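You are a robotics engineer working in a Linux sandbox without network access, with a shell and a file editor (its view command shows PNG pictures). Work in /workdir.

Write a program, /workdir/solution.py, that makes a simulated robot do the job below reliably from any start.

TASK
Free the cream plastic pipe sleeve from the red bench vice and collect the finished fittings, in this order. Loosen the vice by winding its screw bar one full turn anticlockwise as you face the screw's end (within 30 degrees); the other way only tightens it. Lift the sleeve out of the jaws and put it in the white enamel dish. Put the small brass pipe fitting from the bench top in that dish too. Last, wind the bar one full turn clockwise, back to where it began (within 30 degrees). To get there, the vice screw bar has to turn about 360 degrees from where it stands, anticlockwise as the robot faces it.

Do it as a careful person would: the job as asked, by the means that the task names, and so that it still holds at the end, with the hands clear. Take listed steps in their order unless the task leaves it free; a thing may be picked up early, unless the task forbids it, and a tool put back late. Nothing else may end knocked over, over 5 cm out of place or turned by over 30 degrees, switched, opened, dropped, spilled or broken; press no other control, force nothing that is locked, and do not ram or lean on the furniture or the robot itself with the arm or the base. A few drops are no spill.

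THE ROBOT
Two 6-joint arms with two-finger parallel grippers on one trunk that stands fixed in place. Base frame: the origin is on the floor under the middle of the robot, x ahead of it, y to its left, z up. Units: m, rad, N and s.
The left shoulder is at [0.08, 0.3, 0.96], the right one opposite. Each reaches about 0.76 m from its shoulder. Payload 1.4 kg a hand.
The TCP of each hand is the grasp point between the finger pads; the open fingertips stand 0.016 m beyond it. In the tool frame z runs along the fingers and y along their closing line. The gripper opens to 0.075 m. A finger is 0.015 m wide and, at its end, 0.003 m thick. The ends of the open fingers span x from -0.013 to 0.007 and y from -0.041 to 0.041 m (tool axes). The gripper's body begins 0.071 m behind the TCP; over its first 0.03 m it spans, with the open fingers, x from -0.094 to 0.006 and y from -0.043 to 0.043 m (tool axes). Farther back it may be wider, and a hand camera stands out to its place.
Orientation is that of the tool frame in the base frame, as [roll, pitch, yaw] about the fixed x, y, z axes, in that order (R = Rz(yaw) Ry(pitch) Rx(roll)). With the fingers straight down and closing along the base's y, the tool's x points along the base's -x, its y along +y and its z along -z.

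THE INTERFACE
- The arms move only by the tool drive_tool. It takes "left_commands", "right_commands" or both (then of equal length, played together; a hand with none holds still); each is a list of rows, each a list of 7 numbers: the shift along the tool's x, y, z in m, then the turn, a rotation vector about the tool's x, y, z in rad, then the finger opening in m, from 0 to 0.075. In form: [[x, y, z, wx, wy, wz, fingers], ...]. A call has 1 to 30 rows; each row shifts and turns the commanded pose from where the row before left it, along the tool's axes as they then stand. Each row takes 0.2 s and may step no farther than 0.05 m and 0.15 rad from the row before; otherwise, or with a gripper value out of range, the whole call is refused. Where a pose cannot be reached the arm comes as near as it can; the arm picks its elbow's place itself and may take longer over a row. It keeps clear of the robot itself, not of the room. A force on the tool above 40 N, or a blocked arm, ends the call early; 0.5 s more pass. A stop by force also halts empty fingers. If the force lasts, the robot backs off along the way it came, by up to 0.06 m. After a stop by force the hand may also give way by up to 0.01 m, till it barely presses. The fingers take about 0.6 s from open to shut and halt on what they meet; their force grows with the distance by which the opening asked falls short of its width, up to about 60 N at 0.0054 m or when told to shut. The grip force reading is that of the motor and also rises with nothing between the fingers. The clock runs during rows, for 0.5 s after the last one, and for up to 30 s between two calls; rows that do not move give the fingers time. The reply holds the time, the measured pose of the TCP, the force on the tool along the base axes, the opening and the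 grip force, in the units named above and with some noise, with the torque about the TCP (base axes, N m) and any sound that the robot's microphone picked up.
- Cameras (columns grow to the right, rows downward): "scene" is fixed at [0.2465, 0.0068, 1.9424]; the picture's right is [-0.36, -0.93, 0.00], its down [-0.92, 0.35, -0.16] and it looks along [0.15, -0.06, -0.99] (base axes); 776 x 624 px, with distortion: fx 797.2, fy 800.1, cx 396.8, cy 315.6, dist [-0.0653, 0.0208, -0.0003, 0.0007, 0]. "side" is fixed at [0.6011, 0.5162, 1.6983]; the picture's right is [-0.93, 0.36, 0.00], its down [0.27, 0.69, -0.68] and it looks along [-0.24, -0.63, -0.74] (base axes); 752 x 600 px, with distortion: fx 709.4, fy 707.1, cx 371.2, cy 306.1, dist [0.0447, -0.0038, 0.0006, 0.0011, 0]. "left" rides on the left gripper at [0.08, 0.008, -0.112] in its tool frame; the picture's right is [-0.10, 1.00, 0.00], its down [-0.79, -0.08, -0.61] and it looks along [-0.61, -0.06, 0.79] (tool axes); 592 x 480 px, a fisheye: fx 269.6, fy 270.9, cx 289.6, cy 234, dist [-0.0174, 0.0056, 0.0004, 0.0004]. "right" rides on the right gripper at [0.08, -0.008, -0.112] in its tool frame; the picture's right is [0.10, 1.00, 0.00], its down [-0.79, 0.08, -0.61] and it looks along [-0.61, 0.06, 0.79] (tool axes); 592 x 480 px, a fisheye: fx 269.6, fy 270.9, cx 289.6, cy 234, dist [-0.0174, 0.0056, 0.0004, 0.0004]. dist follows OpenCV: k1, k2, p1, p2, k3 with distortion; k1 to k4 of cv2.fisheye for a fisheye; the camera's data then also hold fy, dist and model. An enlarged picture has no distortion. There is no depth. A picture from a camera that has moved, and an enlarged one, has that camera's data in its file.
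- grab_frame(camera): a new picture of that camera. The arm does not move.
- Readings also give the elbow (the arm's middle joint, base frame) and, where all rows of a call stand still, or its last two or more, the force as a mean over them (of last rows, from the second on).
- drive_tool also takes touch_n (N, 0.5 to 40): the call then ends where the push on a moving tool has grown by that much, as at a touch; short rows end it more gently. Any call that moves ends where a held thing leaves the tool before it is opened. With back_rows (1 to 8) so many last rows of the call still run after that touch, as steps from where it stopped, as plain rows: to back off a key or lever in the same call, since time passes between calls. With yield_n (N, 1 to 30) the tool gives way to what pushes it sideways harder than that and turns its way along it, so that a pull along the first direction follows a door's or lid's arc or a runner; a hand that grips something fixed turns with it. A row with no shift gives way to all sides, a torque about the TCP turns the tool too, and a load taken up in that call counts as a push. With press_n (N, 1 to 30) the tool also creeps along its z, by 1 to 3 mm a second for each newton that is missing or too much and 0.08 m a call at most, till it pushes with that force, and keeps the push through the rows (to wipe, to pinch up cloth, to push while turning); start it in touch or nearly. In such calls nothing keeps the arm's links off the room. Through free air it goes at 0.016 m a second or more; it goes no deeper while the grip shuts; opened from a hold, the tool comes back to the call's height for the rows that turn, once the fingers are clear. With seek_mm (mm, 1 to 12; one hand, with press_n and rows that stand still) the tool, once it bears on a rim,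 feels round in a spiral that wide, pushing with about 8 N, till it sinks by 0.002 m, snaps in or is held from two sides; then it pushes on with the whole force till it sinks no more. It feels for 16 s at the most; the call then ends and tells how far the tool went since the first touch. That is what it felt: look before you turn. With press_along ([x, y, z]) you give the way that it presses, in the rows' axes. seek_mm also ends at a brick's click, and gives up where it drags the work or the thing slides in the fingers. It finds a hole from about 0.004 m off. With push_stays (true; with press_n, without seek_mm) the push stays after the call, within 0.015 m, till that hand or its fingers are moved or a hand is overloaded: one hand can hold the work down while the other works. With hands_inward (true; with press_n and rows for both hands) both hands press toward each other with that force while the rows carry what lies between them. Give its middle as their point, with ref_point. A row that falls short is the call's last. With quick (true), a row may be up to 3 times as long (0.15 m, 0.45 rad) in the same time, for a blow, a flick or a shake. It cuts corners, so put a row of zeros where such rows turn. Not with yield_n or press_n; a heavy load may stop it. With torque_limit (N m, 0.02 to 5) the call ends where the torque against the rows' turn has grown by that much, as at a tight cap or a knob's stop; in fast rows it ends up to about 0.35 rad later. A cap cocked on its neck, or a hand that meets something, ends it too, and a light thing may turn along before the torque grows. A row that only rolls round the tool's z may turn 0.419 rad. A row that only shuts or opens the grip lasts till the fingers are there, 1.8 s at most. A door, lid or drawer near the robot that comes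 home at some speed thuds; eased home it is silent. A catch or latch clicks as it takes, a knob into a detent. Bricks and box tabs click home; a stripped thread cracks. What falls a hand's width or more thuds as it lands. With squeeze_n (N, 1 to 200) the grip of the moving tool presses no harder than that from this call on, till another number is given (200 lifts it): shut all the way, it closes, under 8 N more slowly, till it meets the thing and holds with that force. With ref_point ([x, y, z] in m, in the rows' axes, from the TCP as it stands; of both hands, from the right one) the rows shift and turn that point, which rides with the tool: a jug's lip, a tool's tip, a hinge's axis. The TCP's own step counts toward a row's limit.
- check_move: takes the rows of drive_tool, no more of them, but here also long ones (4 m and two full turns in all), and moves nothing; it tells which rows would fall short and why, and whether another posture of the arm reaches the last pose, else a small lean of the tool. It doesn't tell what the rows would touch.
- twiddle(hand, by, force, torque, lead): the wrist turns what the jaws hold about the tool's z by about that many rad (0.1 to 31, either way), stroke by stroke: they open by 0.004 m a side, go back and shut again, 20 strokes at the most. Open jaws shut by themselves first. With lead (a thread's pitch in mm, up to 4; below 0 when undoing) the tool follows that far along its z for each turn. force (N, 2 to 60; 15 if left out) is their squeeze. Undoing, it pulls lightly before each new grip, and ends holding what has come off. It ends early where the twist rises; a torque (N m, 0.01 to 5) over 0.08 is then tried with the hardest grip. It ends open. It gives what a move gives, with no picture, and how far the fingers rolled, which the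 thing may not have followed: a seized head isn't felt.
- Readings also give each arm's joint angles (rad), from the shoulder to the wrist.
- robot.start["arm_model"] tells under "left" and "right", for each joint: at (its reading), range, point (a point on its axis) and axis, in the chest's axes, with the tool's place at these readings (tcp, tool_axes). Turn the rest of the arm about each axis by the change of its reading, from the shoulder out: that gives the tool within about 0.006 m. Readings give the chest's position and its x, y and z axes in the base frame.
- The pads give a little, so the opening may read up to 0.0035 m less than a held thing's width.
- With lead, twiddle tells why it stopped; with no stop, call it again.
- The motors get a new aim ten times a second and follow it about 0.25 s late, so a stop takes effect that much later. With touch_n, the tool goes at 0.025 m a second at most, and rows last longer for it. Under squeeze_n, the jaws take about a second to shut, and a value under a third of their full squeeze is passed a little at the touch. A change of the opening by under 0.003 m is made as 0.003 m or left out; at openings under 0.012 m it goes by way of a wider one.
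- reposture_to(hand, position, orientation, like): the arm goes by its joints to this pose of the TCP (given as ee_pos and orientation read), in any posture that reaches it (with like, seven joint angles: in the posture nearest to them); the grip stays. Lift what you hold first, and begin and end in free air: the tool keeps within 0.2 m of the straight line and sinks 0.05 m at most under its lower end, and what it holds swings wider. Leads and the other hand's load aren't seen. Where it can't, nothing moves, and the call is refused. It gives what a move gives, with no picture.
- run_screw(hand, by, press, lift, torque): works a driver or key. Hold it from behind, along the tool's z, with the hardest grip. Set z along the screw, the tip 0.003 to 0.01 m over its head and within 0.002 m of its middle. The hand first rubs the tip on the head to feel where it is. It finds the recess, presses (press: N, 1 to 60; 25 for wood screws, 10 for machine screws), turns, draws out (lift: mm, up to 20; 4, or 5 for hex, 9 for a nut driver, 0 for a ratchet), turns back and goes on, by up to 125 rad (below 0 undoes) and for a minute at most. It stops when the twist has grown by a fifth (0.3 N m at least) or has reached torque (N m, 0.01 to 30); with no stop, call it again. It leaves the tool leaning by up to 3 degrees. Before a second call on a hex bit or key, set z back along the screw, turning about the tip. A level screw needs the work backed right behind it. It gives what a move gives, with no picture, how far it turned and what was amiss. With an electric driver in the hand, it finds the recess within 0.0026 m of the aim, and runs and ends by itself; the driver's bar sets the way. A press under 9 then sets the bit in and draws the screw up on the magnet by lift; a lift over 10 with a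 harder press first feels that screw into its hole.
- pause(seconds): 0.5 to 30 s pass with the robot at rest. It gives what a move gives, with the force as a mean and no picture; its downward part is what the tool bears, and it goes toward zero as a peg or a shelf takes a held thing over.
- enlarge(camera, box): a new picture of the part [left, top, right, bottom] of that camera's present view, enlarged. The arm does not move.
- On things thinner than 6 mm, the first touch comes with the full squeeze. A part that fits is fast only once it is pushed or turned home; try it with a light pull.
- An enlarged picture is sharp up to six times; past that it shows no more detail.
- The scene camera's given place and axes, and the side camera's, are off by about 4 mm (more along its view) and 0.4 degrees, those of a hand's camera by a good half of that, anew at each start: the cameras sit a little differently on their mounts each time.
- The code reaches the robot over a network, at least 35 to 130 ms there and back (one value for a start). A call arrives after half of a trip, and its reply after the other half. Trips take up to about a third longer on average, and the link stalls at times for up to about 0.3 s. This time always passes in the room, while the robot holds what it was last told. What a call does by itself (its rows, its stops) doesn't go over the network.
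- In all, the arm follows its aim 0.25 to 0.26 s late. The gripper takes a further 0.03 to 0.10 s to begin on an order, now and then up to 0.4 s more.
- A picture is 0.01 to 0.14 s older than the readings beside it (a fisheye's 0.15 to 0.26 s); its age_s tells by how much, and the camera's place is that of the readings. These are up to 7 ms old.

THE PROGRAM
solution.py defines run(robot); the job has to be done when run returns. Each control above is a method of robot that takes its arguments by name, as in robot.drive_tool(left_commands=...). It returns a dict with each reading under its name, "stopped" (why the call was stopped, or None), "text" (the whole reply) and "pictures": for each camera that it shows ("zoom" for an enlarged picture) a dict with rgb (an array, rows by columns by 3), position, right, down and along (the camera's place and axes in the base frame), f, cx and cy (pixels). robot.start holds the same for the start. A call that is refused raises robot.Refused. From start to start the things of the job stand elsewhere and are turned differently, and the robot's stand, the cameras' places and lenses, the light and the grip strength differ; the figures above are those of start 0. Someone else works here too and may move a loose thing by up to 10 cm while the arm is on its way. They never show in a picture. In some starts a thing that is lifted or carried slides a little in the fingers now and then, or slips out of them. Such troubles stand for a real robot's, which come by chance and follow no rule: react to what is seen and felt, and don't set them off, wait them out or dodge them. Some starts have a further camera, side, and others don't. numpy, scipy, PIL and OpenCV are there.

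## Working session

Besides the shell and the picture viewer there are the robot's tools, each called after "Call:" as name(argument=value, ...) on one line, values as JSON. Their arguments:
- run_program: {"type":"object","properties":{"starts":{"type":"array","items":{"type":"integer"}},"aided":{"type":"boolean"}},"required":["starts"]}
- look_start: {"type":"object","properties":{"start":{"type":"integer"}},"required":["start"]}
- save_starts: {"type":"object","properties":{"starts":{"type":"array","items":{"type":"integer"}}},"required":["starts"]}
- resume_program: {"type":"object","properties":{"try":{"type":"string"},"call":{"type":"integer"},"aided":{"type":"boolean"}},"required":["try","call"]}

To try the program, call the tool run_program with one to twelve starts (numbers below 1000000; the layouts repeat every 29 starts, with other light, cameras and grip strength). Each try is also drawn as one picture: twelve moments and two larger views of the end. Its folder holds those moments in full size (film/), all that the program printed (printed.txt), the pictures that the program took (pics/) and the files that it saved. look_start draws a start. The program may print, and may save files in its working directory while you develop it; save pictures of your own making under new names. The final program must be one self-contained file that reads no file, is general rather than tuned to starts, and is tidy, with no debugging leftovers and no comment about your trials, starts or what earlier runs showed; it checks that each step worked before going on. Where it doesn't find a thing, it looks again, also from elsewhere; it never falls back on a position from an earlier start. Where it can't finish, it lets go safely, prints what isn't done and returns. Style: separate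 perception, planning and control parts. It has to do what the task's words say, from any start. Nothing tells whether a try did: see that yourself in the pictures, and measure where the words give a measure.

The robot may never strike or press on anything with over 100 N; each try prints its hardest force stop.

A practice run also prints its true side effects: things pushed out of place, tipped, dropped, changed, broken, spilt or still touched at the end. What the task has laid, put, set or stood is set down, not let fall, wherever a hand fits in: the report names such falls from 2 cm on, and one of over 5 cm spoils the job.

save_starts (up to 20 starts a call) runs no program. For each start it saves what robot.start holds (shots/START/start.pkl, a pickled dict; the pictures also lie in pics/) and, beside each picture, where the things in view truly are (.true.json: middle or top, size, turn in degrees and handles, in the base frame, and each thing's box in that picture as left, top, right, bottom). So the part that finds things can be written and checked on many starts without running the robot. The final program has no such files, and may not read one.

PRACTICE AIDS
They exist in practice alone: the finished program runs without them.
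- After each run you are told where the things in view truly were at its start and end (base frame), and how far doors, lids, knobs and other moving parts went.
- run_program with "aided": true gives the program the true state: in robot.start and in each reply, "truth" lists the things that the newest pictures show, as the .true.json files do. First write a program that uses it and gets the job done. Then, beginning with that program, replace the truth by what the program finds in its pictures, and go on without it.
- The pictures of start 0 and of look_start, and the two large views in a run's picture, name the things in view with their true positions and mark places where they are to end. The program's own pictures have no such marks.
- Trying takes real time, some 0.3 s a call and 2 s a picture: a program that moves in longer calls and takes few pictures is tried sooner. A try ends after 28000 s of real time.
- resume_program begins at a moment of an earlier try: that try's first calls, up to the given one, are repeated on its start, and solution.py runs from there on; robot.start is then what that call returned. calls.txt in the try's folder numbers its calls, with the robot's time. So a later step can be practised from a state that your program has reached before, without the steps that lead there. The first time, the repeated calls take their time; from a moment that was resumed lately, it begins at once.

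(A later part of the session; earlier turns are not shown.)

Call:
run_program(starts=[3020,3021,3022,3023,3024,3025,3026,3027,3028,3029])

```text
start 3020: the program ran to its end; ended at 304 s after 156 calls; force stops 0; side effects: none; picture: runs/032_start3020/film.png
truly, at the start (base frame, m): vice screw bar middle [0.354, -0.204, 0.953], turned to 2160.0 degrees (shut 0.0, open 200.0); pvc sleeve middle [0.445, -0.209, 1.043], turned -3.0 degrees; enamel dish middle [0.585, -0.045, 0.925], turned -88.0 degrees; brass nipple middle [0.639, 0.362, 0.92], turned -23.0 degrees; vice jaw middle [0.428, -0.208, 0.977], slid to 0.036 (shut 0.0, open 0.08); pipe coupling middle [0.575, 0.459, 0.925], turned -3.0 degrees; pipe coupling middle [0.581, 0.518, 0.925], turned -3.0 degrees; light bulb middle [0.673, 0.251, 0.96], turned -3.0 degrees; water pump pliers middle [0.683, 0.33, 0.753], turned -3.0 degrees; compressor relief valve middle [0.536, -0.599, 0.709], slid to -0.0 (shut 0.0, open 0.003); pliers drawer middle [0.69, 0.33, 0.759], slid to 0.0 (shut 0.0, open 0.3); pipe coupling middle [0.589, 0.573, 0.925], turned -3.0 degrees; blown light bulb middle [0.713, 0.159, 0.96], turned -3.0 degrees; light bulb middle [0.763, 0.246, 0.96], turned -3.0 degrees; pipe welder switch middle [0.692, 0.56, 0.957], turned to -0.0 degrees (shut 0.0, open 44.0)
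truly, at the end (base frame, m): vice screw bar middle [0.354, -0.204, 0.953], turned to 2163.7 degrees (shut 0.0, open 200.0); pvc sleeve middle [0.605, -0.049, 0.928], turned 22.0 degrees; enamel dish middle [0.585, -0.046, 0.925], turned -88.0 degrees; brass nipple middle [0.562, -0.04, 0.924], turned -66.0 degrees; vice jaw middle [0.428, -0.208, 0.977], slid to 0.0361 (shut 0.0, open 0.08); pipe coupling middle [0.575, 0.459, 0.925], turned -3.0 degrees; pipe coupling middle [0.581, 0.518, 0.925], turned -3.0 degrees; light bulb middle [0.673, 0.251, 0.96], turned -3.0 degrees
truly, parts that move: vice screw bar turns from 0 (shut) to 200 (open) degrees: 2160 at the start, 2159.6 to 2526.6 on the way, 2163.7 at the end; vice jaw slides from 0 (shut) to 80 (open) mm: 36 at the start, 36 to 42.1 on the way, 36.1 at the end; compressor relief valve slides from 0 (shut) to 3 (open) mm: -0 at the start, -0 to -0 on the way, -0 at the end; pliers drawer slides from 0 (shut) to 300 (open) mm: 0 at the start, 0 to 0 on the way, 0 at the end; pipe welder switch turns from 0 (shut) to 44 (open) degrees: -0 at the start, -0 to -0 on the way, -0 at the end; compressor switch turns from 0 (shut) to 44 (open) degrees: -0 at the start, -0 to -0 on the way, -0 at the end; bench grinder switch turns from -7 (shut) to 7 (open) degrees: -7 at the start, -7 to -7 on the way, -7 at the end; bench grinder wheels turns from 0 (shut) to 180 (open) degrees: 0 at the start, 0 to 0 on the way, 0 at the end
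Collecting the brass fitting: it is not seen where it was.
Collecting the brass fitting: it is not in the fingers.

start 3021: the program ran to its end; ended at 273 s after 137 calls; force stops 0; side effects: none; picture: runs/032_start3021/film.png
truly, at the start (base frame, m): vice screw bar middle [0.371, 0.186, 0.954], turned to 2160.0 degrees (shut 0.0, open 200.0); pvc sleeve middle [0.44, 0.247, 1.045], turned 42.0 degrees; enamel dish middle [0.466, 0.463, 0.927], turned -128.0 degrees; brass nipple middle [0.242, 0.558, 0.922], turned 89.0 degrees; light bulb middle [0.31, 0.628, 0.961], turned 42.0 degrees; blown light bulb middle [0.404, 0.591, 0.961], turned 42.0 degrees; light bulb middle [0.377, 0.688, 0.961], turned 42.0 degrees; vice jaw middle [0.427, 0.236, 0.978], slid to 0.036 (shut 0.0, open 0.08); pliers drawer middle [0.235, 0.802, 0.761], slid to 0.0 (shut 0.0, open 0.3)
truly, at the end (base frame, m): vice screw bar middle [0.371, 0.186, 0.954], turned to 2159.4 degrees (shut 0.0, open 200.0); pvc sleeve middle [0.483, 0.468, 0.93], turned -43.0 degrees; enamel dish middle [0.466, 0.463, 0.927], turned -128.0 degrees; brass nipple middle [0.444, 0.446, 0.926], turned 115.0 degrees; vice jaw middle [0.427, 0.236, 0.978], slid to 0.036 (shut 0.0, open 0.08); blown light bulb middle [0.404, 0.591, 0.961], turned 42.0 degrees; light bulb middle [0.31, 0.628, 0.961], turned 42.0 degrees; light bulb middle [0.377, 0.688, 0.961], turned 42.0 degrees
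truly, parts that move: vice screw bar turns from 0 (shut) to 200 (open) degrees: 2160 at the start, 2159.4 to 2522.1 on the way, 2159.4 at the end; vice jaw slides from 0 (shut) to 80 (open) mm: 36 at the start, 36 to 42 on the way, 36 at the end; pliers drawer slides from 0 (shut) to 300 (open) mm: 0 at the start, 0 to 0 on the way, 0 at the end; compressor switch turns from 0 (shut) to 44 (open) degrees: -0 at the start, -0 to -0 on the way, -0 at the end; bench grinder switch turns from -7 (shut) to 7 (open) degrees: -7 at the start, -7 to -7 on the way, -7 at the end; bench grinder wheels turns from 0 (shut) to 180 (open) degrees: 0 at the start, 0 to 0 on the way, 0 at the end; lamp tester button slides from 0 (shut) to 3 (open) mm: -0 at the start, -0 to -0 on the way, -0 at the end; pipe welder switch turns from 0 (shut) to 44 (open) degrees: -0 at the start, -0 to -0 on the way, -0 at the end
Collecting the brass fitting: it is not seen where it was.

start 3022: the program ran to its end; ended at 237 s after 149 calls; force stops 0; side effects: flake dish was pushed out of place; flake dish is still touched; pvc sleeve is still touched; picture: runs/032_start3022/film.png
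truly, at the start (base frame, m): vice screw bar middle [0.521, -0.141, 0.955], turned to 2160.0 degrees (shut 0.0, open 200.0); pvc sleeve middle [0.612, -0.134, 1.045], turned 4.0 degrees; enamel dish middle [0.682, 0.021, 0.927], turned -18.0 degrees; brass nipple middle [0.681, 0.283, 0.922], turned 106.0 degrees; vice jaw middle [0.595, -0.136, 0.979], slid to 0.036 (shut 0.0, open 0.08); pipe coupling middle [0.657, 0.545, 0.927], turned 4.0 degrees; light bulb middle [0.785, 0.292, 0.962], turned 4.0 degrees; pipe coupling middle [0.656, 0.603, 0.927], turned 4.0 degrees; compressor switch middle [0.746, -0.45, 0.72], turned to -0.0 degrees (shut 0.0, open 44.0); pliers drawer middle [0.788, 0.431, 0.761], slid to 0.0 (shut 0.0, open 0.3); compressor relief valve middle [0.75, -0.51, 0.711], slid to -0.0 (shut 0.0, open 0.003); pipe coupling middle [0.657, 0.659, 0.927], turned 4.0 degrees; pliers middle [0.773, 0.522, 0.754], turned 4.0 degrees
truly, at the end (base frame, m): vice screw bar middle [0.515, -0.142, 0.955], turned to 2520.1 degrees (shut 0.0, open 200.0); pvc sleeve middle [0.215, 0.303, 1.092], turned 11.0 degrees; enamel dish middle [0.228, 0.323, 1.092], turned -13.0 degrees; brass nipple middle [0.252, 0.302, 1.08], turned 50.0 degrees; vice jaw middle [0.589, -0.136, 0.979], slid to 0.042 (shut 0.0, open 0.08)
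truly, parts that move: vice screw bar turns from 0 (shut) to 200 (open) degrees: 2160 at the start, 2159.8 to 2520.1 on the way, 2520.1 at the end; vice jaw slides from 0 (shut) to 80 (open) mm: 36 at the start, 36 to 42 on the way, 42 at the end; compressor switch turns from 0 (shut) to 44 (open) degrees: -0 at the start, -0 to -0 on the way, -0 at the end; pliers drawer slides from 0 (shut) to 300 (open) mm: 0 at the start, 0 to 0 on the way, 0 at the end; compressor relief valve slides from 0 (shut) to 3 (open) mm: -0 at the start, -0 to -0 on the way, -0 at the end; bench grinder switch turns from -7 (shut) to 7 (open) degrees: -7 at the start, -7 to -7 on the way, -7 at the end; bench grinder wheels turns from 0 (shut) to 180 (open) degrees: 0 at the start, 0 to 0 on the way, 0 at the end; pipe welder switch turns from 0 (shut) to 44 (open) degrees: -0 at the start, -0 to -0 on the way, -0 at the end
Not done: put the brass fitting in the dish, wind the bar back, take the hands clear (the sleeve is not seen).

start 3023: the program ran to its end; ended at 257 s after 125 calls; force stops 0; side effects: none; picture: runs/032_start3023/film.png
truly, at the start (base frame, m): vice screw bar middle [0.66, -0.093, 0.954], turned to 2160.0 degrees (shut 0.0, open 200.0); pvc sleeve middle [0.723, -0.026, 1.045], turned 47.0 degrees; enamel dish middle [0.673, 0.157, 0.927], turned 83.0 degrees; brass nipple middle [0.674, 0.34, 0.922], turned 156.0 degrees; pipe coupling middle [0.297, 0.505, 0.926], turned 47.0 degrees; pipe coupling middle [0.257, 0.547, 0.926], turned 47.0 degrees; water pump pliers middle [0.466, 0.503, 0.754], turned 47.0 degrees; tape measure middle [0.553, 0.42, 0.78], turned 47.0 degrees; pliers drawer middle [0.471, 0.509, 0.761],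 slid to 0.0 (shut 0.0, open 0.3); pipe coupling middle [0.22, 0.589, 0.926], turned 47.0 degrees; light bulb middle [0.643, 0.43, 0.961], turned 47.0 degrees; pipe welder switch middle [0.296, 0.659, 0.959], turned to -0.0 degrees (shut 0.0, open 44.0); vice jaw middle [0.711, -0.039, 0.978], slid to 0.036 (shut 0.0, open 0.08)
truly, at the end (base frame, m): vice screw bar middle [0.66, -0.093, 0.954], turned to 2158.6 degrees (shut 0.0, open 200.0); pvc sleeve middle [0.691, 0.162, 0.93], turned 10.0 degrees; enamel dish middle [0.671, 0.156, 0.927], turned 83.0 degrees; brass nipple middle [0.649, 0.149, 0.926], turned 108.0 degrees; pipe coupling middle [0.297, 0.505, 0.926], turned 47.0 degrees; pipe coupling middle [0.257, 0.547, 0.926], turned 47.0 degrees; pipe coupling middle [0.22, 0.589, 0.926], turned 47.0 degrees; pipe welder switch middle [0.296, 0.659, 0.959], turned to -0.0 degrees (shut 0.0, open 44.0); light bulb middle [0.643, 0.43, 0.961], turned 47.0 degrees; cross screwdriver middle [0.077, 0.674, 0.924], turned 127.0 degrees; water pump pliers middle [0.466, 0.503, 0.754], turned 47.0 degrees; pliers drawer middle [0.471, 0.509, 0.761], slid to 0.0 (shut 0.0, open 0.3)
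truly, parts that move: vice screw bar turns from 0 (shut) to 200 (open) degrees: 2160 at the start, 2158.6 to 2521.1 on the way, 2158.6 at the end; pliers drawer slides from 0 (shut) to 300 (open) mm: 0 at the start, 0 to 0 on the way, 0 at the end; pipe welder switch turns from 0 (shut) to 44 (open) degrees: -0 at the start, -0 to -0 on the way, -0 at the end; vice jaw slides from 0 (shut) to 80 (open) mm: 36 at the start, 36 to 42 on the way, 36 at the end; compressor switch turns from 0 (shut) to 44 (open) degrees: -0 at the start, -0 to -0 on the way, -0 at the end; bench grinder switch turns from -7 (shut) to 7 (open) degrees: -7 at the start, -7 to -7 on the way, -7 at the end; bench grinder wheels turns from 0 (shut) to 180 (open) degrees: 0 at the start, 0 to 0 on the way, 0 at the end; lamp tester button slides from 0 (shut) to 3 (open) mm: -0 at the start, -0 to -0 on the way, -0 at the end

start 3024: the program ran to its end; ended at 242 s after 121 calls; force stops 0; side effects: none; picture: runs/032_start3024/film.png
truly, at the start (base frame, m): vice screw bar middle [0.415, 0.116, 0.938], turned to 2160.0 degrees (shut 0.0, open 200.0); pvc sleeve middle [0.484, 0.176, 1.029], turned 41.0 degrees; enamel dish middle [0.609, 0.408, 0.911], turned -71.0 degrees; brass nipple middle [0.429, 0.602, 0.906], turned 153.0 degrees; light bulb middle [0.477, 0.661, 0.945], turned 41.0 degrees; pipe coupling middle [0.114, 0.747, 0.91], turned 41.0 degrees; blown light bulb middle [0.57, 0.622, 0.945], turned 41.0 degrees; vice jaw middle [0.471, 0.165, 0.962], slid to 0.036 (shut 0.0, open 0.08); pipe coupling middle [0.078, 0.794, 0.91], turned 41.0 degrees; pliers drawer middle [0.287, 0.734, 0.745], slid to 0.0 (shut 0.0, open 0.3); light bulb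 middle [0.545, 0.72, 0.945], turned 41.0 degrees; pipe coupling middle [0.046, 0.839, 0.91], turned 41.0 degrees
truly, at the end (base frame, m): vice screw bar middle [0.415, 0.116, 0.938], turned to 2159.9 degrees (shut 0.0, open 200.0); pvc sleeve middle [0.629, 0.412, 0.914], turned 42.0 degrees; enamel dish middle [0.609, 0.408, 0.911], turned -71.0 degrees; brass nipple middle [0.584, 0.387, 0.91], turned 121.0 degrees; vice jaw middle [0.471, 0.165, 0.962], slid to 0.036 (shut 0.0, open 0.08)
truly, parts that move: vice screw bar turns from 0 (shut) to 200 (open) degrees: 2160 at the start, 2159.8 to 2521.4 on the way, 2159.9 at the end; vice jaw slides from 0 (shut) to 80 (open) mm: 36 at the start, 36 to 42 on the way, 36 at the end; pliers drawer slides from 0 (shut) to 300 (open) mm: 0 at the start, 0 to 0 on the way, 0 at the end; compressor switch turns from 0 (shut) to 44 (open) degrees: -0 at the start, -0 to -0 on the way, -0 at the end; bench grinder switch turns from -7 (shut) to 7 (open) degrees: -7 at the start, -7 to -7 on the way, -7 at the end; bench grinder wheels turns from 0 (shut) to 180 (open) degrees: 0 at the start, 0 to 0 on the way, 0 at the end; lamp tester button slides from 0 (shut) to 3 (open) mm: -0 at the start, -0 to -0 on the way, -0 at the end; pipe welder switch turns from 0 (shut) to 44 (open) degrees: -0 at the start, -0 to -0 on the way, -0 at the end

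start 3025: the program ran to its end; ended at 239 s after 120 calls; force stops 0; side effects: none; picture: runs/032_start3025/film.png
truly, at the start (base frame, m): vice screw bar middle [0.392, -0.154, 0.944], turned to 2160.0 degrees (shut 0.0, open 200.0); pvc sleeve middle [0.484, -0.149, 1.034], turned 3.0 degrees; enamel dish middle [0.618, 0.098, 0.916], turned -24.0 degrees; brass nipple middle [0.513, 0.423, 0.911], turned -91.0 degrees; vice jaw middle [0.467, -0.15, 0.967], slid to 0.036 (shut 0.0, open 0.08); pipe coupling middle [0.541, 0.529, 0.915], turned 3.0 degrees; light bulb middle [0.66, 0.34, 0.95], turned 3.0 degrees; water pump pliers middle [0.662, 0.412, 0.743], turned 3.0 degrees; compressor switch middle [0.612, -0.467, 0.709], turned to -0.0 degrees (shut 0.0, open 44.0); pipe coupling middle [0.541, 0.588, 0.915], turned 3.0 degrees; pliers drawer middle [0.669, 0.413, 0.75], slid to 0.0 (shut 0.0, open 0.3); blown light bulb middle [0.71, 0.253, 0.95], turned 3.0 degrees; pliers middle [0.656, 0.504, 0.743], turned 3.0 degrees; compressor relief valve middle [0.615, -0.527, 0.7], slid to -0.0 (shut 0.0, open 0.003); light bulb middle [0.75, 0.345, 0.95], turned 3.0 degrees; pipe coupling middle [0.542, 0.643, 0.915], turned 3.0 degrees
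truly, at the end (base frame, m): vice screw bar middle [0.392, -0.154, 0.944], turned to 2161.1 degrees (shut 0.0, open 200.0); pvc sleeve middle [0.637, 0.095, 0.919], turned 15.0 degrees; enamel dish middle [0.617, 0.098, 0.916], turned -22.0 degrees; brass nipple middle [0.602, 0.094, 0.915], turned -90.0 degrees; vice jaw middle [0.467, -0.15, 0.967], slid to 0.036 (shut 0.0, open 0.08); pipe coupling middle [0.541, 0.529, 0.915], turned 3.0 degrees; light bulb middle [0.66, 0.34, 0.95], turned 3.0 degrees; pipe coupling middle [0.541, 0.588, 0.915], turned 3.0 degrees
truly, parts that move: vice screw bar turns from 0 (shut) to 200 (open) degrees: 2160 at the start, 2160 to 2514.9 on the way, 2161.1 at the end; vice jaw slides from 0 (shut) to 80 (open) mm: 36 at the start, 36 to 41.9 on the way, 36 at the end; compressor switch turns from 0 (shut) to 44 (open) degrees: -0 at the start, -0 to -0 on the way, -0 at the end; pliers drawer slides from 0 (shut) to 300 (open) mm: 0 at the start, 0 to 0 on the way, 0 at the end; compressor relief valve slides from 0 (shut) to 3 (open) mm: -0 at the start, -0 to -0 on the way, -0 at the end; pipe welder switch turns from 0 (shut) to 44 (open) degrees: -0 at the start, -0 to -0 on the way, -0 at the end; bench grinder switch turns from -7 (shut) to 7 (open) degrees: -7 at the start, -7 to -7 on the way, -7 at the end; lamp tester button slides from 0 (shut) to 3 (open) mm: -0 at the start, -0 to -0 on the way, -0 at the end

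start 3026: the program ran to its end; ended at 249 s after 127 calls; force stops 0; side effects: none; picture: runs/032_start3026/film.png
truly, at the start (base frame, m): vice screw bar middle [0.382, -0.236, 0.944], turned to 2160.0 degrees (shut 0.0, open 200.0); pvc sleeve middle [0.473, -0.246, 1.034], turned -6.0 degrees; enamel dish middle [0.627, -0.095, 0.916], turned -27.0 degrees; brass nipple middle [0.629, 0.167, 0.911], turned 72.0 degrees; vice jaw middle [0.456, -0.244, 0.968], slid to 0.036 (shut 0.0, open 0.08); pipe coupling middle [0.64, 0.414, 0.916], turned -6.0 degrees; compressor switch middle [0.547, -0.58, 0.709], turned to -0.0 degrees (shut 0.0, open 44.0); pipe coupling middle [0.649, 0.472, 0.916], turned -6.0 degrees; compressor relief valve middle [0.541, -0.64, 0.7], slid to -0.0 (shut 0.0, open 0.003); pipe coupling middle [0.66, 0.526, 0.916], turned -6.0 degrees; water pump pliers middle [0.74, 0.279, 0.744], turned -6.0 degrees; pliers middle [0.75, 0.371, 0.743], turned -6.0 degrees; pliers drawer middle [0.748, 0.278, 0.75], slid to 0.0 (shut 0.0, open 0.3); pipe welder switch middle [0.762, 0.508, 0.948], turned to -0.0 degrees (shut 0.0, open 44.0)
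truly, at the end (base frame, m): vice screw bar middle [0.382, -0.236, 0.944], turned to 2161.1 degrees (shut 0.0, open 200.0); pvc sleeve middle [0.645, -0.1, 0.919], turned 27.0 degrees; enamel dish middle [0.626, -0.094, 0.916], turned -29.0 degrees; brass nipple middle [0.606, -0.088, 0.915], turned 61.0 degrees; vice jaw middle [0.456, -0.244, 0.968], slid to 0.036 (shut 0.0, open 0.08); pipe coupling middle [0.64, 0.414, 0.916], turned -6.0 degrees
truly, parts that move: vice screw bar turns from 0 (shut) to 200 (open) degrees: 2160 at the start, 2160 to 2513.4 on the way, 2161.1 at the end; vice jaw slides from 0 (shut) to 80 (open) mm: 36 at the start, 36 to 41.9 on the way, 36 at the end; compressor switch turns from 0 (shut) to 44 (open) degrees: -0 at the start, -0 to -0 on the way, -0 at the end; compressor relief valve slides from 0 (shut) to 3 (open) mm: -0 at the start, -0 to -0 on the way, -0 at the end; pliers drawer slides from 0 (shut) to 300 (open) mm: 0 at the start, 0 to 0 on the way, 0 at the end; pipe welder switch turns from 0 (shut) to 44 (open) degrees: -0 at the start, -0 to -0 on the way, -0 at the end; bench grinder switch turns from -7 (shut) to 7 (open) degrees: -7 at the start, -7 to -7 on the way, -7 at the end; bench grinder wheels turns from 0 (shut) to 180 (open) degrees: 0 at the start, 0 to 0 on the way, 0 at the end

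start 3027: the program ran to its end; ended at 235 s after 119 calls; force stops 0; side effects: none; picture: runs/032_start3027/film.png
truly, at the start (base frame, m): vice screw bar middle [0.362, 0.165, 0.944], turned to 2160.0 degrees (shut 0.0, open 200.0); pvc sleeve middle [0.421, 0.235, 1.035], turned 50.0 degrees; enamel dish middle [0.404, 0.518, 0.917], turned 141.0 degrees; brass nipple middle [0.156, 0.619, 0.912], turned -131.0 degrees; light bulb middle [0.318, 0.685, 0.951], turned 50.0 degrees; blown light bulb middle [0.415, 0.661, 0.951], turned 50.0 degrees; vice jaw middle [0.41, 0.222, 0.968], slid to 0.036 (shut 0.0, open 0.08); light bulb middle [0.376, 0.753, 0.951], turned 50.0 degrees; pipe coupling middle [-0.03, 0.745, 0.916], turned 50.0 degrees; pliers drawer middle [0.143, 0.757, 0.751], slid to 0.0 (shut 0.0, open 0.3)
truly, at the end (base frame, m): vice screw bar middle [0.362, 0.165, 0.944], turned to 2159.1 degrees (shut 0.0, open 200.0); pvc sleeve middle [0.419, 0.523, 0.92], turned 82.0 degrees; enamel dish middle [0.404, 0.518, 0.917], turned 141.0 degrees; brass nipple middle [0.377, 0.52, 0.916], turned -84.0 degrees; vice jaw middle [0.41, 0.222, 0.968], slid to 0.036 (shut 0.0, open 0.08); light bulb middle [0.318, 0.685, 0.951], turned 50.0 degrees; blown light bulb middle [0.415, 0.661, 0.951], turned 50.0 degrees
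truly, parts that move: vice screw bar turns from 0 (shut) to 200 (open) degrees: 2160 at the start, 2159.1 to 2520.4 on the way, 2159.1 at the end; vice jaw slides from 0 (shut) to 80 (open) mm: 36 at the start, 36 to 42 on the way, 36 at the end; pliers drawer slides from 0 (shut) to 300 (open) mm: 0 at the start, 0 to 0 on the way, 0 at the end; compressor switch turns from 0 (shut) to 44 (open) degrees: -0 at the start, -0 to -0 on the way, -0 at the end; compressor relief valve slides from 0 (shut) to 3 (open) mm: -0 at the start, -0 to -0 on the way, -0 at the end; bench grinder switch turns from -7 (shut) to 7 (open) degrees: -7 at the start, -7 to -7 on the way, -7 at the end; bench grinder wheels turns from 0 (shut) to 180 (open) degrees: 0 at the start, 0 to 0 on the way, 0 at the end; lamp tester button slides from 0 (shut) to 3 (open) mm: -0 at the start, -0 to -0 on the way, -0 at the end

start 3028: the program ran to its end; ended at 254 s after 130 calls; force stops 0; side effects: none; picture: runs/032_start3028/film.png
truly, at the start (base frame, m): vice screw bar middle [0.398, -0.175, 0.941], turned to 2160.0 degrees (shut 0.0, open 200.0); pvc sleeve middle [0.489, -0.181, 1.031], turned -4.0 degrees; enamel dish middle [0.605, 0.015, 0.913], turned 69.0 degrees; brass nipple middle [0.605, 0.196, 0.908], turned 50.0 degrees; vice jaw middle [0.472, -0.18, 0.965], slid to 0.036 (shut 0.0, open 0.08); compressor switch middle [0.579, -0.511, 0.706], turned to -0.0 degrees (shut 0.0, open 44.0); pipe coupling middle [0.627, 0.486, 0.913], turned -4.0 degrees; compressor relief valve middle [0.575, -0.572, 0.697], slid to -0.0 (shut 0.0, open 0.003); light bulb middle [0.723, 0.291, 0.948], turned -4.0 degrees; pipe coupling middle [0.634,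 0.544, 0.913], turned -4.0 degrees; water pump pliers middle [0.733, 0.355, 0.741], turned -4.0 degrees; pliers drawer middle [0.741, 0.355, 0.747], slid to 0.0 (shut 0.0, open 0.3); blown light bulb middle [0.762, 0.198, 0.948], turned -4.0 degrees; pliers middle [0.739, 0.447, 0.74], turned -4.0 degrees; pipe coupling middle [0.642, 0.599, 0.913], turned -4.0 degrees; light bulb middle [0.813, 0.285, 0.948], turned -4.0 degrees
truly, at the end (base frame, m): vice screw bar middle [0.398, -0.175, 0.941], turned to 2162.0 degrees (shut 0.0, open 200.0); pvc sleeve middle [0.59, 0.017, 0.921], turned 12.0 degrees; enamel dish middle [0.605, 0.015, 0.913], turned 69.0 degrees; brass nipple middle [0.622, 0.013, 0.912], turned 102.0 degrees; vice jaw middle [0.472, -0.18, 0.965], slid to 0.036 (shut 0.0, open 0.08)
truly, parts that move: vice screw bar turns from 0 (shut) to 200 (open) degrees: 2160 at the start, 2160 to 2518.6 on the way, 2162 at the end; vice jaw slides from 0 (shut) to 80 (open) mm: 36 at the start, 36 to 42 on the way, 36 at the end; compressor switch turns from 0 (shut) to 44 (open) degrees: -0 at the start, -0 to -0 on the way, -0 at the end; compressor relief valve slides from 0 (shut) to 3 (open) mm: -0 at the start, -0 to -0 on the way, -0 at the end; pliers drawer slides from 0 (shut) to 300 (open) mm: 0 at the start, 0 to 0 on the way, 0 at the end; bench grinder switch turns from -7 (shut) to 7 (open) degrees: -7 at the start, -7 to -7 on the way, -7 at the end; bench grinder wheels turns from 0 (shut) to 180 (open) degrees: 0 at the start, 0 to 0 on the way, 0 at the end; pipe welder switch turns from 0 (shut) to 44 (open) degrees: -0 at the start, -0 to -0 on the way, -0 at the end

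start 3029: the program ran to its end; ended at 244 s after 122 calls; force stops 0; side effects: none; picture: runs/032_start3029/film.png
truly, at the start (base frame, m): vice screw bar middle [0.394, -0.104, 0.945], turned to 2160.0 degrees (shut 0.0, open 200.0); pvc sleeve middle [0.486, -0.096, 1.035], turned 5.0 degrees; enamel dish middle [0.569, 0.113, 0.917], turned 85.0 degrees; brass nipple middle [0.548, 0.389, 0.912], turned 64.0 degrees; vice jaw middle [0.469, -0.098, 0.969], slid to 0.036 (shut 0.0, open 0.08); light bulb middle [0.649, 0.371, 0.952], turned 5.0 degrees; compressor switch middle [0.624, -0.409, 0.71], turned to -0.0 degrees (shut 0.0, open 44.0); pipe coupling middle [0.521, 0.584, 0.917], turned 5.0 degrees; blown light bulb middle [0.702, 0.285, 0.952], turned 5.0 degrees; water pump pliers middle [0.646, 0.47, 0.745], turned 5.0 degrees; pliers drawer middle [0.653, 0.471, 0.751], slid to 0.0 (shut 0.0, open 0.3); compressor relief valve middle [0.63, -0.47, 0.701], slid to -0.0 (shut 0.0, open 0.003); light bulb middle [0.738, 0.379, 0.952], turned 5.0 degrees; pipe coupling middle [0.519, 0.642, 0.917], turned 5.0 degrees; pliers middle [0.637, 0.563, 0.745], turned 5.0 degrees; pipe coupling middle [0.519, 0.698, 0.917], turned 5.0 degrees
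truly, at the end (base frame, m): vice screw bar middle [0.394, -0.104, 0.945], turned to 2159.4 degrees (shut 0.0, open 200.0); pvc sleeve middle [0.588, 0.111, 0.92], turned 28.0 degrees; enamel dish middle [0.568, 0.113, 0.917], turned 85.0 degrees; brass nipple middle [0.534, 0.112, 0.916], turned 92.0 degrees; vice jaw middle [0.469, -0.098, 0.969], slid to 0.036 (shut 0.0, open 0.08); light bulb middle [0.649, 0.371, 0.952], turned 5.0 degrees; pipe coupling middle [0.521, 0.584, 0.917], turned 5.0 degrees
truly, parts that move: vice screw bar turns from 0 (shut) to 200 (open) degrees: 2160 at the start, 2159.4 to 2518.3 on the way, 2159.4 at the end; vice jaw slides from 0 (shut) to 80 (open) mm: 36 at the start, 36 to 42 on the way, 36 at the end; compressor switch turns from 0 (shut) to 44 (open) degrees: -0 at the start, -0 to -0 on the way, -0 at the end; pliers drawer slides from 0 (shut) to 300 (open) mm: 0 at the start, 0 to 0 on the way, 0 at the end; compressor relief valve slides from 0 (shut) to 3 (open) mm: -0 at the start, -0 to -0 on the way, -0 at the end; bench grinder switch turns from -7 (shut) to 7 (open) degrees: -7 at the start, -7 to -7 on the way, -7 at the end; bench grinder wheels turns from 0 (shut) to 180 (open) degrees: 0 at the start, 0 to 0 on the way, 0 at the end; lamp tester button slides from 0 (shut) to 3 (open) mm: -0 at the start, -0 to -0 on the way, -0 at the end
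```

View /workdir/runs/032_start3022/film.png

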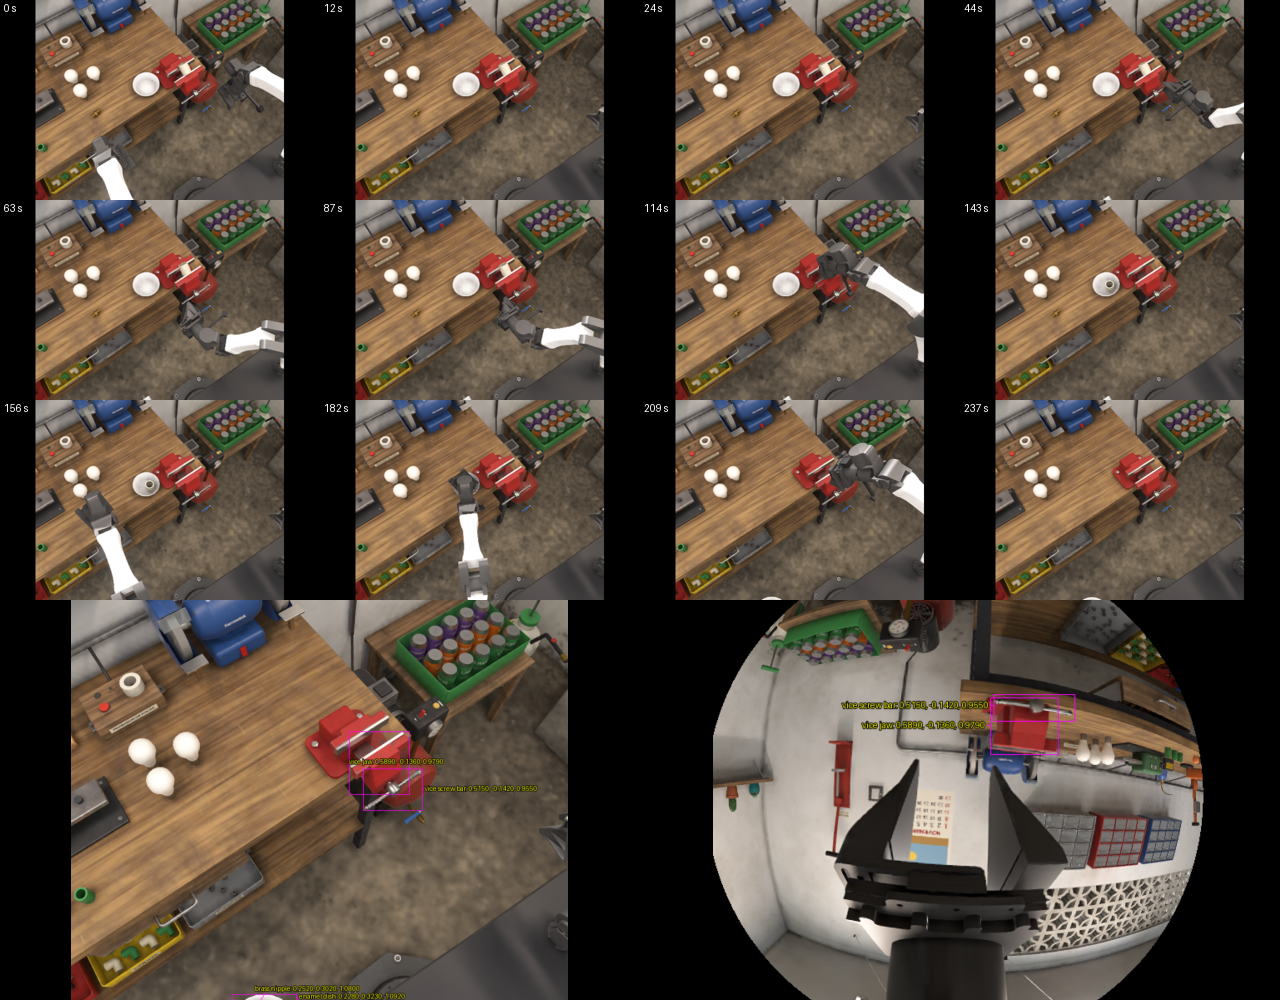

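```bash
cd /workdir && cat runs/032_start3022/printed.txt; cut -c1-220 runs/032_start3022/calls.txt | sed -n 55,150p; ls runs/032_start3022/pics | grep png | tr '\n' ' '
```

```text
Not done: put the brass fitting in the dish, wind the bar back, take the hands clear (the sleeve is not seen).
55 108.7 s drive_tool
56 108.8 s grab_frame
57 111.1 s drive_tool
58 114.3 s drive_tool
59 115.9 s drive_tool
60 118.8 s drive_tool
61 125.8 s drive_tool
62 126.0 s grab_frame
63 128.3 s drive_tool
64 130.3 s drive_tool
65 132.6 s drive_tool
66 134.2 s drive_tool
67 137.0 s drive_tool
68 142.8 s drive_tool
69 142.9 s grab_frame
70 143.1 s enlarge
71 143.8 s enlarge
72 144.3 s grab_frame
73 144.5 s enlarge
74 145.1 s enlarge
75 151.0 s drive_tool
76 155.5 s drive_tool
77 155.6 s grab_frame
78 157.9 s drive_tool
79 158.1 s grab_frame
80 160.2 s drive_tool
81 162.2 s drive_tool
82 164.0 s drive_tool
83 166.9 s drive_tool
84 173.0 s drive_tool
85 173.1 s grab_frame
86 175.7 s drive_tool
87 177.5 s drive_tool
88 179.1 s drive_tool
89 180.8 s drive_tool
90 182.4 s drive_tool
91 188.0 s drive_tool
92 189.6 s drive_tool
93 192.5 s drive_tool
94 197.8 s drive_tool
95 197.9 s grab_frame
96 198.1 s enlarge
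97 198.4 s enlarge
98 199.0 s enlarge
99 199.6 s enlarge
100 200.1 s enlarge
101 200.6 s enlarge
102 201.1 s enlarge
103 201.6 s grab_frame
104 201.9 s enlarge
105 202.2 s enlarge
106 202.8 s enlarge
107 203.3 s enlarge
108 203.8 s enlarge
109 204.3 s enlarge
110 204.7 s enlarge
111 209.0 s drive_tool
112 209.1 s grab_frame
113 209.3 s enlarge
114 209.6 s enlarge
115 210.2 s enlarge
116 210.8 s enlarge
117 211.3 s enlarge
118 211.8 s enlarge
119 212.3 s enlarge
120 212.9 s grab_frame
121 213.2 s enlarge
122 213.4 s enlarge
123 214.1 s enlarge
124 214.6 s enlarge
125 215.1 s enlarge
126 215.6 s enlarge
127 216.1 s enlarge
128 216.6 s grab_frame
129 221.0 s drive_tool
130 224.9 s drive_tool
131 225.0 s grab_frame
132 225.2 s enlarge
133 225.4 s enlarge
134 226.0 s enlarge
135 226.5 s enlarge
136 227.0 s enlarge
137 227.5 s enlarge
138 228.0 s enlarge
139 228.6 s grab_frame
140 228.8 s enlarge
141 229.0 s enlarge
142 229.6 s enlarge
143 230.2 s enlarge
144 230.6 s enlarge
145 231.0 s enlarge
146 231.5 s enlarge
147 231.9 s enlarge
148 232.4 s grab_frame
149 236.6 s drive_tool
000_left.png 000_right.png 000_scene.png 000_side.png 001_scene.png 002_zoom.png 003_scene.png 004_zoom.png 005_zoom.png 009_scene.png 010_zoom.png 011_scene.png 012_zoom.png 013_zoom.png 014_scene.png 015_side.png 017_right.png 021_left.png 027_right.png 041_right.png 047_right.png 058_right.png 061_scene.png 062_zoom.png 063_zoom.png 067_right.png 069_right.png 077_right.png 086_scene.png 087_zoom.png 088_zoom.png 089_scene.png 090_zoom.png 091_zoom.png 095_left.png 097_left.png 105_left.png 117_scene.png 118_zoom.png 119_zoom.png 120_zoom.png 121_zoom.png 122_zoom.png 123_zoom.png 124_zoom.png 125_side.png 126_zoom.png 127_zoom.png 128_zoom.png 129_zoom.png 130_zoom.png 131_zoom.png 132_zoom.png 135_scene.png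 136_zoom.png 137_zoom.png 138_zoom.png 139_zoom.png 140_zoom.png 141_zoom.png 142_zoom.png 143_side.png 144_zoom.png 145_zoom.png 146_zoom.png 147_zoom.png 148_zoom.png 149_zoom.png 150_zoom.png 151_right.png 155_scene.png 156_zoom.png 157_zoom.png 158_zoom.png 159_zoom.png 160_zoom.png 161_zoom.png 162_zoom.png 163_side.png 164_zoom.png 165_zoom.png 166_zoom.png 167_zoom.png 168_zoom.png 169_zoom.png 170_zoom.png 171_zoom.png 172_left.png 
```

```bash
cd /workdir && cat src/f_job.py
```

```text
# ======================================================================================
# Job
# ======================================================================================

class Job:
    ATTEMPTS = 8
    ANGLE_TOLERANCE = 14 * DEG

    def __init__(self, robot):
        self.hands = {side: Hand(robot, side) for side in ("right", "left")}
        self.eyes = Eyes(robot, self.hands)
        self.overhead = np.array(robot.start["pictures"]["scene"]["position"])
        self.bar_touched = False
        self.doubted_places = []

    @property
    def bench(self):
        return self.eyes.bench

    def other(self, hand):
        return next(other for other in self.hands.values() if other is not hand)

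    def nearest_hand(self, point):
        return min(self.hands.values(), key=lambda hand: length(hand.arm.base - point))

    def obstacles(self, hand, after=None):
        return Obstacles(self.bench, self.other(hand).balls(), after)

    def travel(self, hand, goal):
        route = plan_route(hand.arm, self.obstacles(hand), hand.aim, goal, hand.width, hand.load)
        hand.follow(route, Hand.BRISK if hand.load is None else Hand.STEADY)

    def rest_hands(self):
        """The hand that is farther out goes first."""
        for hand in sorted(self.hands.values(),
                           key=lambda hand: -length(hand.pose.position - hand.arm.base)):
            rest = plan_rest(hand.arm, self.bench.vice, self.overhead)
            if length(rest.position - hand.pose.position) > 0.06:
                self.travel(hand, rest)

    def get_ready(self):
        """Map what the hands leave in view, take them away, map it all, and place the hands."""
        if not self.eyes.find_vice():
            for hand in self.hands.values():
                hand.shift_by(0.08 * flattened(hand.arm.base - hand.pose.position, Z))
            if not self.eyes.find_vice():
                raise Setback("the vice is not seen")
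        self.eyes.look_over([SLEEVE, NIPPLE])
        self.rest_hands()
        self.eyes.find_vice()
        self.eyes.look_over([SLEEVE, NIPPLE])
        self.eyes.note_backdrops()
        for hand in self.hands.values():
            self.look_out(hand, self.bench.vice.frame.outward([0.13, 0.06, 0]))
            self.eyes.place_hand(hand, self.bench.dish or self.bench.vice)
            self.rest_hands()

    def look_out(self, hand, point):
        self.travel(hand, plan_lookout(hand.arm, self.obstacles(hand), point))

    def search_for(self, kinds):
        """Look with the hands out of the way, and then from each hand over the bench."""
        self.rest_hands()
        self.eyes.look_over([SLEEVE, NIPPLE])
        for hand, across in zip(self.hands.values(), (0.1, 0.4)):
            if not self.eyes.mapped(kinds):
                self.look_out(hand, self.bench.vice.frame.outward([0.22, across, Vice.FOOT]))
                for camera in (*self.eyes.fixed, hand.side):
                    self.eyes.survey(camera, kinds)
                self.rest_hands()
        if not self.eyes.mapped(kinds):
            missing = [kind.name for kind in kinds if kind not in self.bench.fittings]
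            raise Setback(f"the {(missing or ['dish'])[0]} is not seen")

    def wind(self, goal):
        """Wind the screw, stroke by stroke, till it is seen to stand at this turn."""
        vice = self.bench.vice
        self.rest_hands()
        _, hand, crank, aside = min(self.winding_plans(), key=lambda plan: plan[0])
        if aside is not None:
            self.travel(self.other(hand), aside)
        for _ in range(self.ATTEMPTS):
            try:
                hand.open_to(Crank.OPENING)
                self.make_stroke(hand, crank, goal)
                self.sight_bar(hand)
                if abs(goal - vice.wound) < self.ANGLE_TOLERANCE:
                    return
            except Setback as setback:
                print(f"Winding: {setback}.")
        raise Setback(f"the bar stands at {vice.wound / DEG:.0f} degrees")

    def winding_plans(self):
        """Each a cost, a hand, its crank, and where the idle hand has to go to make room."""
        for hand in self.hands.values():
            idle = self.other(hand)
            outward = 35 * DEG * np.sign(idle.arm.base[1])
            for bother, aside in ((0, None), (4, drawn_in(idle.arm, outward))):
                obstacles = Obstacles(self.bench, idle.balls(aside))
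                cost, crank = plan_crank(hand.arm, obstacles, self.bench.vice)
                yield cost + bother, hand, crank, aside

    def sight_bar(self, hand):
        """Place the hand by the vice and read the bar, from farther back if need be."""
        vice = self.bench.vice
        for _ in range(3):
            view = self.eyes.place_hand(hand, vice)
            error, clarity = read_bar(view, vice) if view else (0, 0)
            if clarity > 0.6:
                if self.bar_touched:
                    vice.wound += error
                else:
                    vice.first_angle += error
                return
            hand.shift_by(0.01 * Z - 0.015 * hand.pose.axes[:, 2])
        raise Setback("the screw bar is not seen")

    def make_stroke(self, hand, crank, goal):
        vice = self.bench.vice
        expected = crank.handy_end(goal)
        end_of_bar = expected - vice.bar_angle
        self.travel(hand, crank.poses(expected, 1.2 * Crank.BACK))
        self.sight_bar(hand)
        begin = vice.bar_angle + end_of_bar
        if abs(goal - vice.wound) < self.ANGLE_TOLERANCE or abs(begin - expected) > 15 * DEG:
            return
        hand.reach(crank.poses(begin, 0.7 * Crank.BACK), 0.004)
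        self.bar_touched = True
        try:
            hand.reach(crank.poses(begin))
            hand.grip(Crank.SQUEEZE, Vice.BAR_RADIUS)
            if hand.width > 4 * Vice.BAR_RADIUS:
                raise Setback("the fingers have met something other than the bar")
            hand.follow(crank.stroke(begin, goal), Hand.GENTLE)
        finally:
            vice.wound += crank.angle_of(hand.pose.position) - begin
            hand.open_to(Crank.OPENING)
            hand.shift_by(-Crank.BACK * crank.pointing)

    def collect(self, kinds):
        """Bring the fittings to the dish, anew after any mishap, till they are seen in it."""
        for attempt in range(self.ATTEMPTS + 1):
            self.search_for(kinds)
            outside = [fitting for fitting in map(self.bench.fittings.get, kinds)
                       if not self.bench.in_dish(fitting)]
            if not outside:
                return
            if attempt < self.ATTEMPTS:
                self.carry(outside[0])
        raise Setback(f"the {outside[0].kind.name} has not reached the dish")

    def carry(self, fitting):
        plans = self.carrying_plans(fitting)
        if not plans:
            return self.drag_nearer(fitting)
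        _, hand, grasp, direct = min(plans, key=lambda plan: plan[0])
        try:
            self.pick(hand, grasp, fitting)
            if direct:
                self.put_in_dish(hand, grasp)
            else:
                self.put_on_bench(hand, grasp, self.other(hand))
        except Setback as setback:
            print(f"Collecting the {fitting.kind.name}: {setback}.")
            self.let_go(hand, grasp)
            hand.arm.forget(0.5)

    def carrying_plans(self, fitting):
        """Each a cost, a hand, its grasp, and whether it goes to the dish or hands the thing on."""
        plans = []
        for hand in self.hands.values():
            obstacles = self.obstacles(hand, fitting.kind)
            for by_ends in (False,) if fitting.kind.hollow else (False, True):
                cost, grasp = plan_grasp(hand.arm, obstacles, fitting, by_ends)
                if cost < HOPELESS:
                    plans.append((cost + self.way_into_dish(hand, grasp)[0], hand, grasp, True))
                    if hand is not self.nearest_hand(self.bench.dish.foot):
                        plans.append((cost + HOPELESS / 2, hand, grasp, False))
        return plans

    def way_into_dish(self, hand, grasp):
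        kind, nipple, next_arm = grasp.load.kind, self.bench.fittings.get(NIPPLE), None
        if kind is SLEEVE and nipple is not None:
            next_arm = self.nearest_hand(nipple.centre).arm
        return plan_into_dish(hand.arm, self.obstacles(hand, kind), grasp, next_arm)

    def approach(self, hand, visit, fitting):
        """If the hand's camera has missed the fitting here before, it is steered by the dish."""
        doubted = any(length(fitting.centre - place) < 0.005 for place in self.doubted_places)
        landmark = self.bench.dish if doubted else fitting
        if fitting.centre[2] > self.bench.vice.frame.position[2]:
            landmark = self.bench.vice
        self.travel(hand, visit.back(STAND_OFF))
        for goal, tolerance in ((visit.back(0.5 * STAND_OFF), 0.008), (visit.pose, 0.002)):
            if not self.eyes.place_hand(hand, landmark) and not doubted:
                self.doubted_places.append(fitting.centre)
                raise Setback("it is not seen where it was")
            hand.reach(goal, tolerance)

    def drag_nearer(self, fitting):
        """Roll or slide a fitting that cannot be grasped toward the arm, under the shut fingers."""
        hand = self.nearest_hand(fitting.centre)
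        cost, visit = plan_drag(hand.arm, self.obstacles(hand, fitting.kind), fitting)
        if cost > HOPELESS:
            raise Setback(f"neither hand can take the {fitting.kind.name}")
        overlap = (visit.pose.outward(0.014 * Z) - fitting.centre) * (X + Y)
        try:
            hand.open_to(0.0)
            self.approach(hand, visit, fitting)
            hand.shift_by(-0.008 * Z)
            hand.shift_by(-2 * overlap)
        except Setback as setback:
            print(f"Drawing the {fitting.kind.name} nearer: {setback}.")
        hand.lift_off(0.03 * Z)

    def pick(self, hand, grasp, fitting):
        kind = fitting.kind
        hand.open_to(grasp.opening)
        self.approach(hand, grasp.visit, fitting)
        del self.bench.fittings[kind]
        self.eyes.left_at.pop(kind, None)
        hand.grip(kind.squeeze, kind.body_radius)
        hand.load = grasp.load
        hand.lift_off(STAND_OFF * grasp.visit.away)

    def put_in_dish(self, hand, grasp):
        """Before the hand goes down, one camera or another has to see that the dish is there."""
        for _ in range(3):
            cost, visit, fitting = self.way_into_dish(hand, grasp)
            if cost > HOPELESS:
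                raise Setback("the dish is out of reach")
            self.travel(hand, visit.back(STAND_OFF))
            if not self.eyes.place_hand(hand, self.bench.dish):
                if self.eyes.dish_has_moved(hand):
                    continue
                self.eyes.place_hand(hand, self.bench.dish)
            return self.set_down(hand, visit, fitting)
        raise Setback("the dish is not seen where it was")

    def put_on_bench(self, hand, grasp, next_hand):
        _, visit, fitting = plan_onto_bench(hand.arm, self.obstacles(hand), grasp, next_hand.arm)
        self.travel(hand, visit.back(STAND_OFF))
        self.set_down(hand, visit, fitting)

    def set_down(self, hand, visit, fitting):
        hand.reach(visit.back(0.3 * STAND_OFF), 0.008)
        with suppress(Setback):     # so near the end, a stop means that it has touched down
            hand.reach(visit.pose, 0.003)
        hand.open_to(hand.width + 0.014)
        self.bench.fittings[fitting.kind] = fitting
        self.eyes.left_at[fitting.kind] = fitting.centre
        hand.lift_off(STAND_OFF * visit.away)

    def let_go(self, hand, grasp):
        """Draw back from a mishap, and lay down on the bench what is still held."""
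        for _ in range(3):
            with suppress(Setback):
                if hand.load is None:
                    hand.open_to(grasp.opening)
                hand.lift_off(0.02 * Z)
                if hand.load is not None:
                    self.put_on_bench(hand, grasp, hand)
                return
        raise Setback(f"the {hand.side} hand does not get free")


def run(robot):
    job = Job(robot)
    steps = [("find the vice", job.get_ready),
             ("loosen the vice", lambda: job.wind(2 * np.pi)),
             ("put the sleeve in the dish", lambda: job.collect([SLEEVE])),
             ("put the brass fitting in the dish", lambda: job.collect([SLEEVE, NIPPLE])),
             ("wind the bar back", lambda: job.wind(0.0)),
             ("take the hands clear", job.rest_hands)]
    for number, (_, step) in enumerate(steps):
        try:
            step()
        except (Setback, robot.Refused) as trouble:
            print(f"Not done: {', '.join(name for name, _ in steps[number:])} ({trouble}).")
            if job.bench is not None:
                with suppress(Setback, robot.Refused):
                    job.rest_hands()
            return
```

```bash
cd /workdir && python3 - <<'E'
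from PIL import Image
d='runs/032_start3022/pics/'
n=['069_right','077_right','087_zoom','088_zoom','090_zoom','091_zoom','105_left','172_left']
W=480;H=390
im=Image.new('RGB',(W*4,H*2))
for i,k in enumerate(n):
    a=Image.open(d+k+'.png').convert('RGB'); a.thumbnail((W,H)); im.paste(a,(W*(i%4),H*(i//4)))
im.save('/tmp/m3022.png')
E
ls runs/032_start3022/film
```

```text
00_0s.png
01_12s.png
02_24s.png
03_44s.png
04_63s.png
05_87s.png
06_114s.png
07_143s.png
08_156s.png
09_182s.png
10_209s.png
11_237s.png
```

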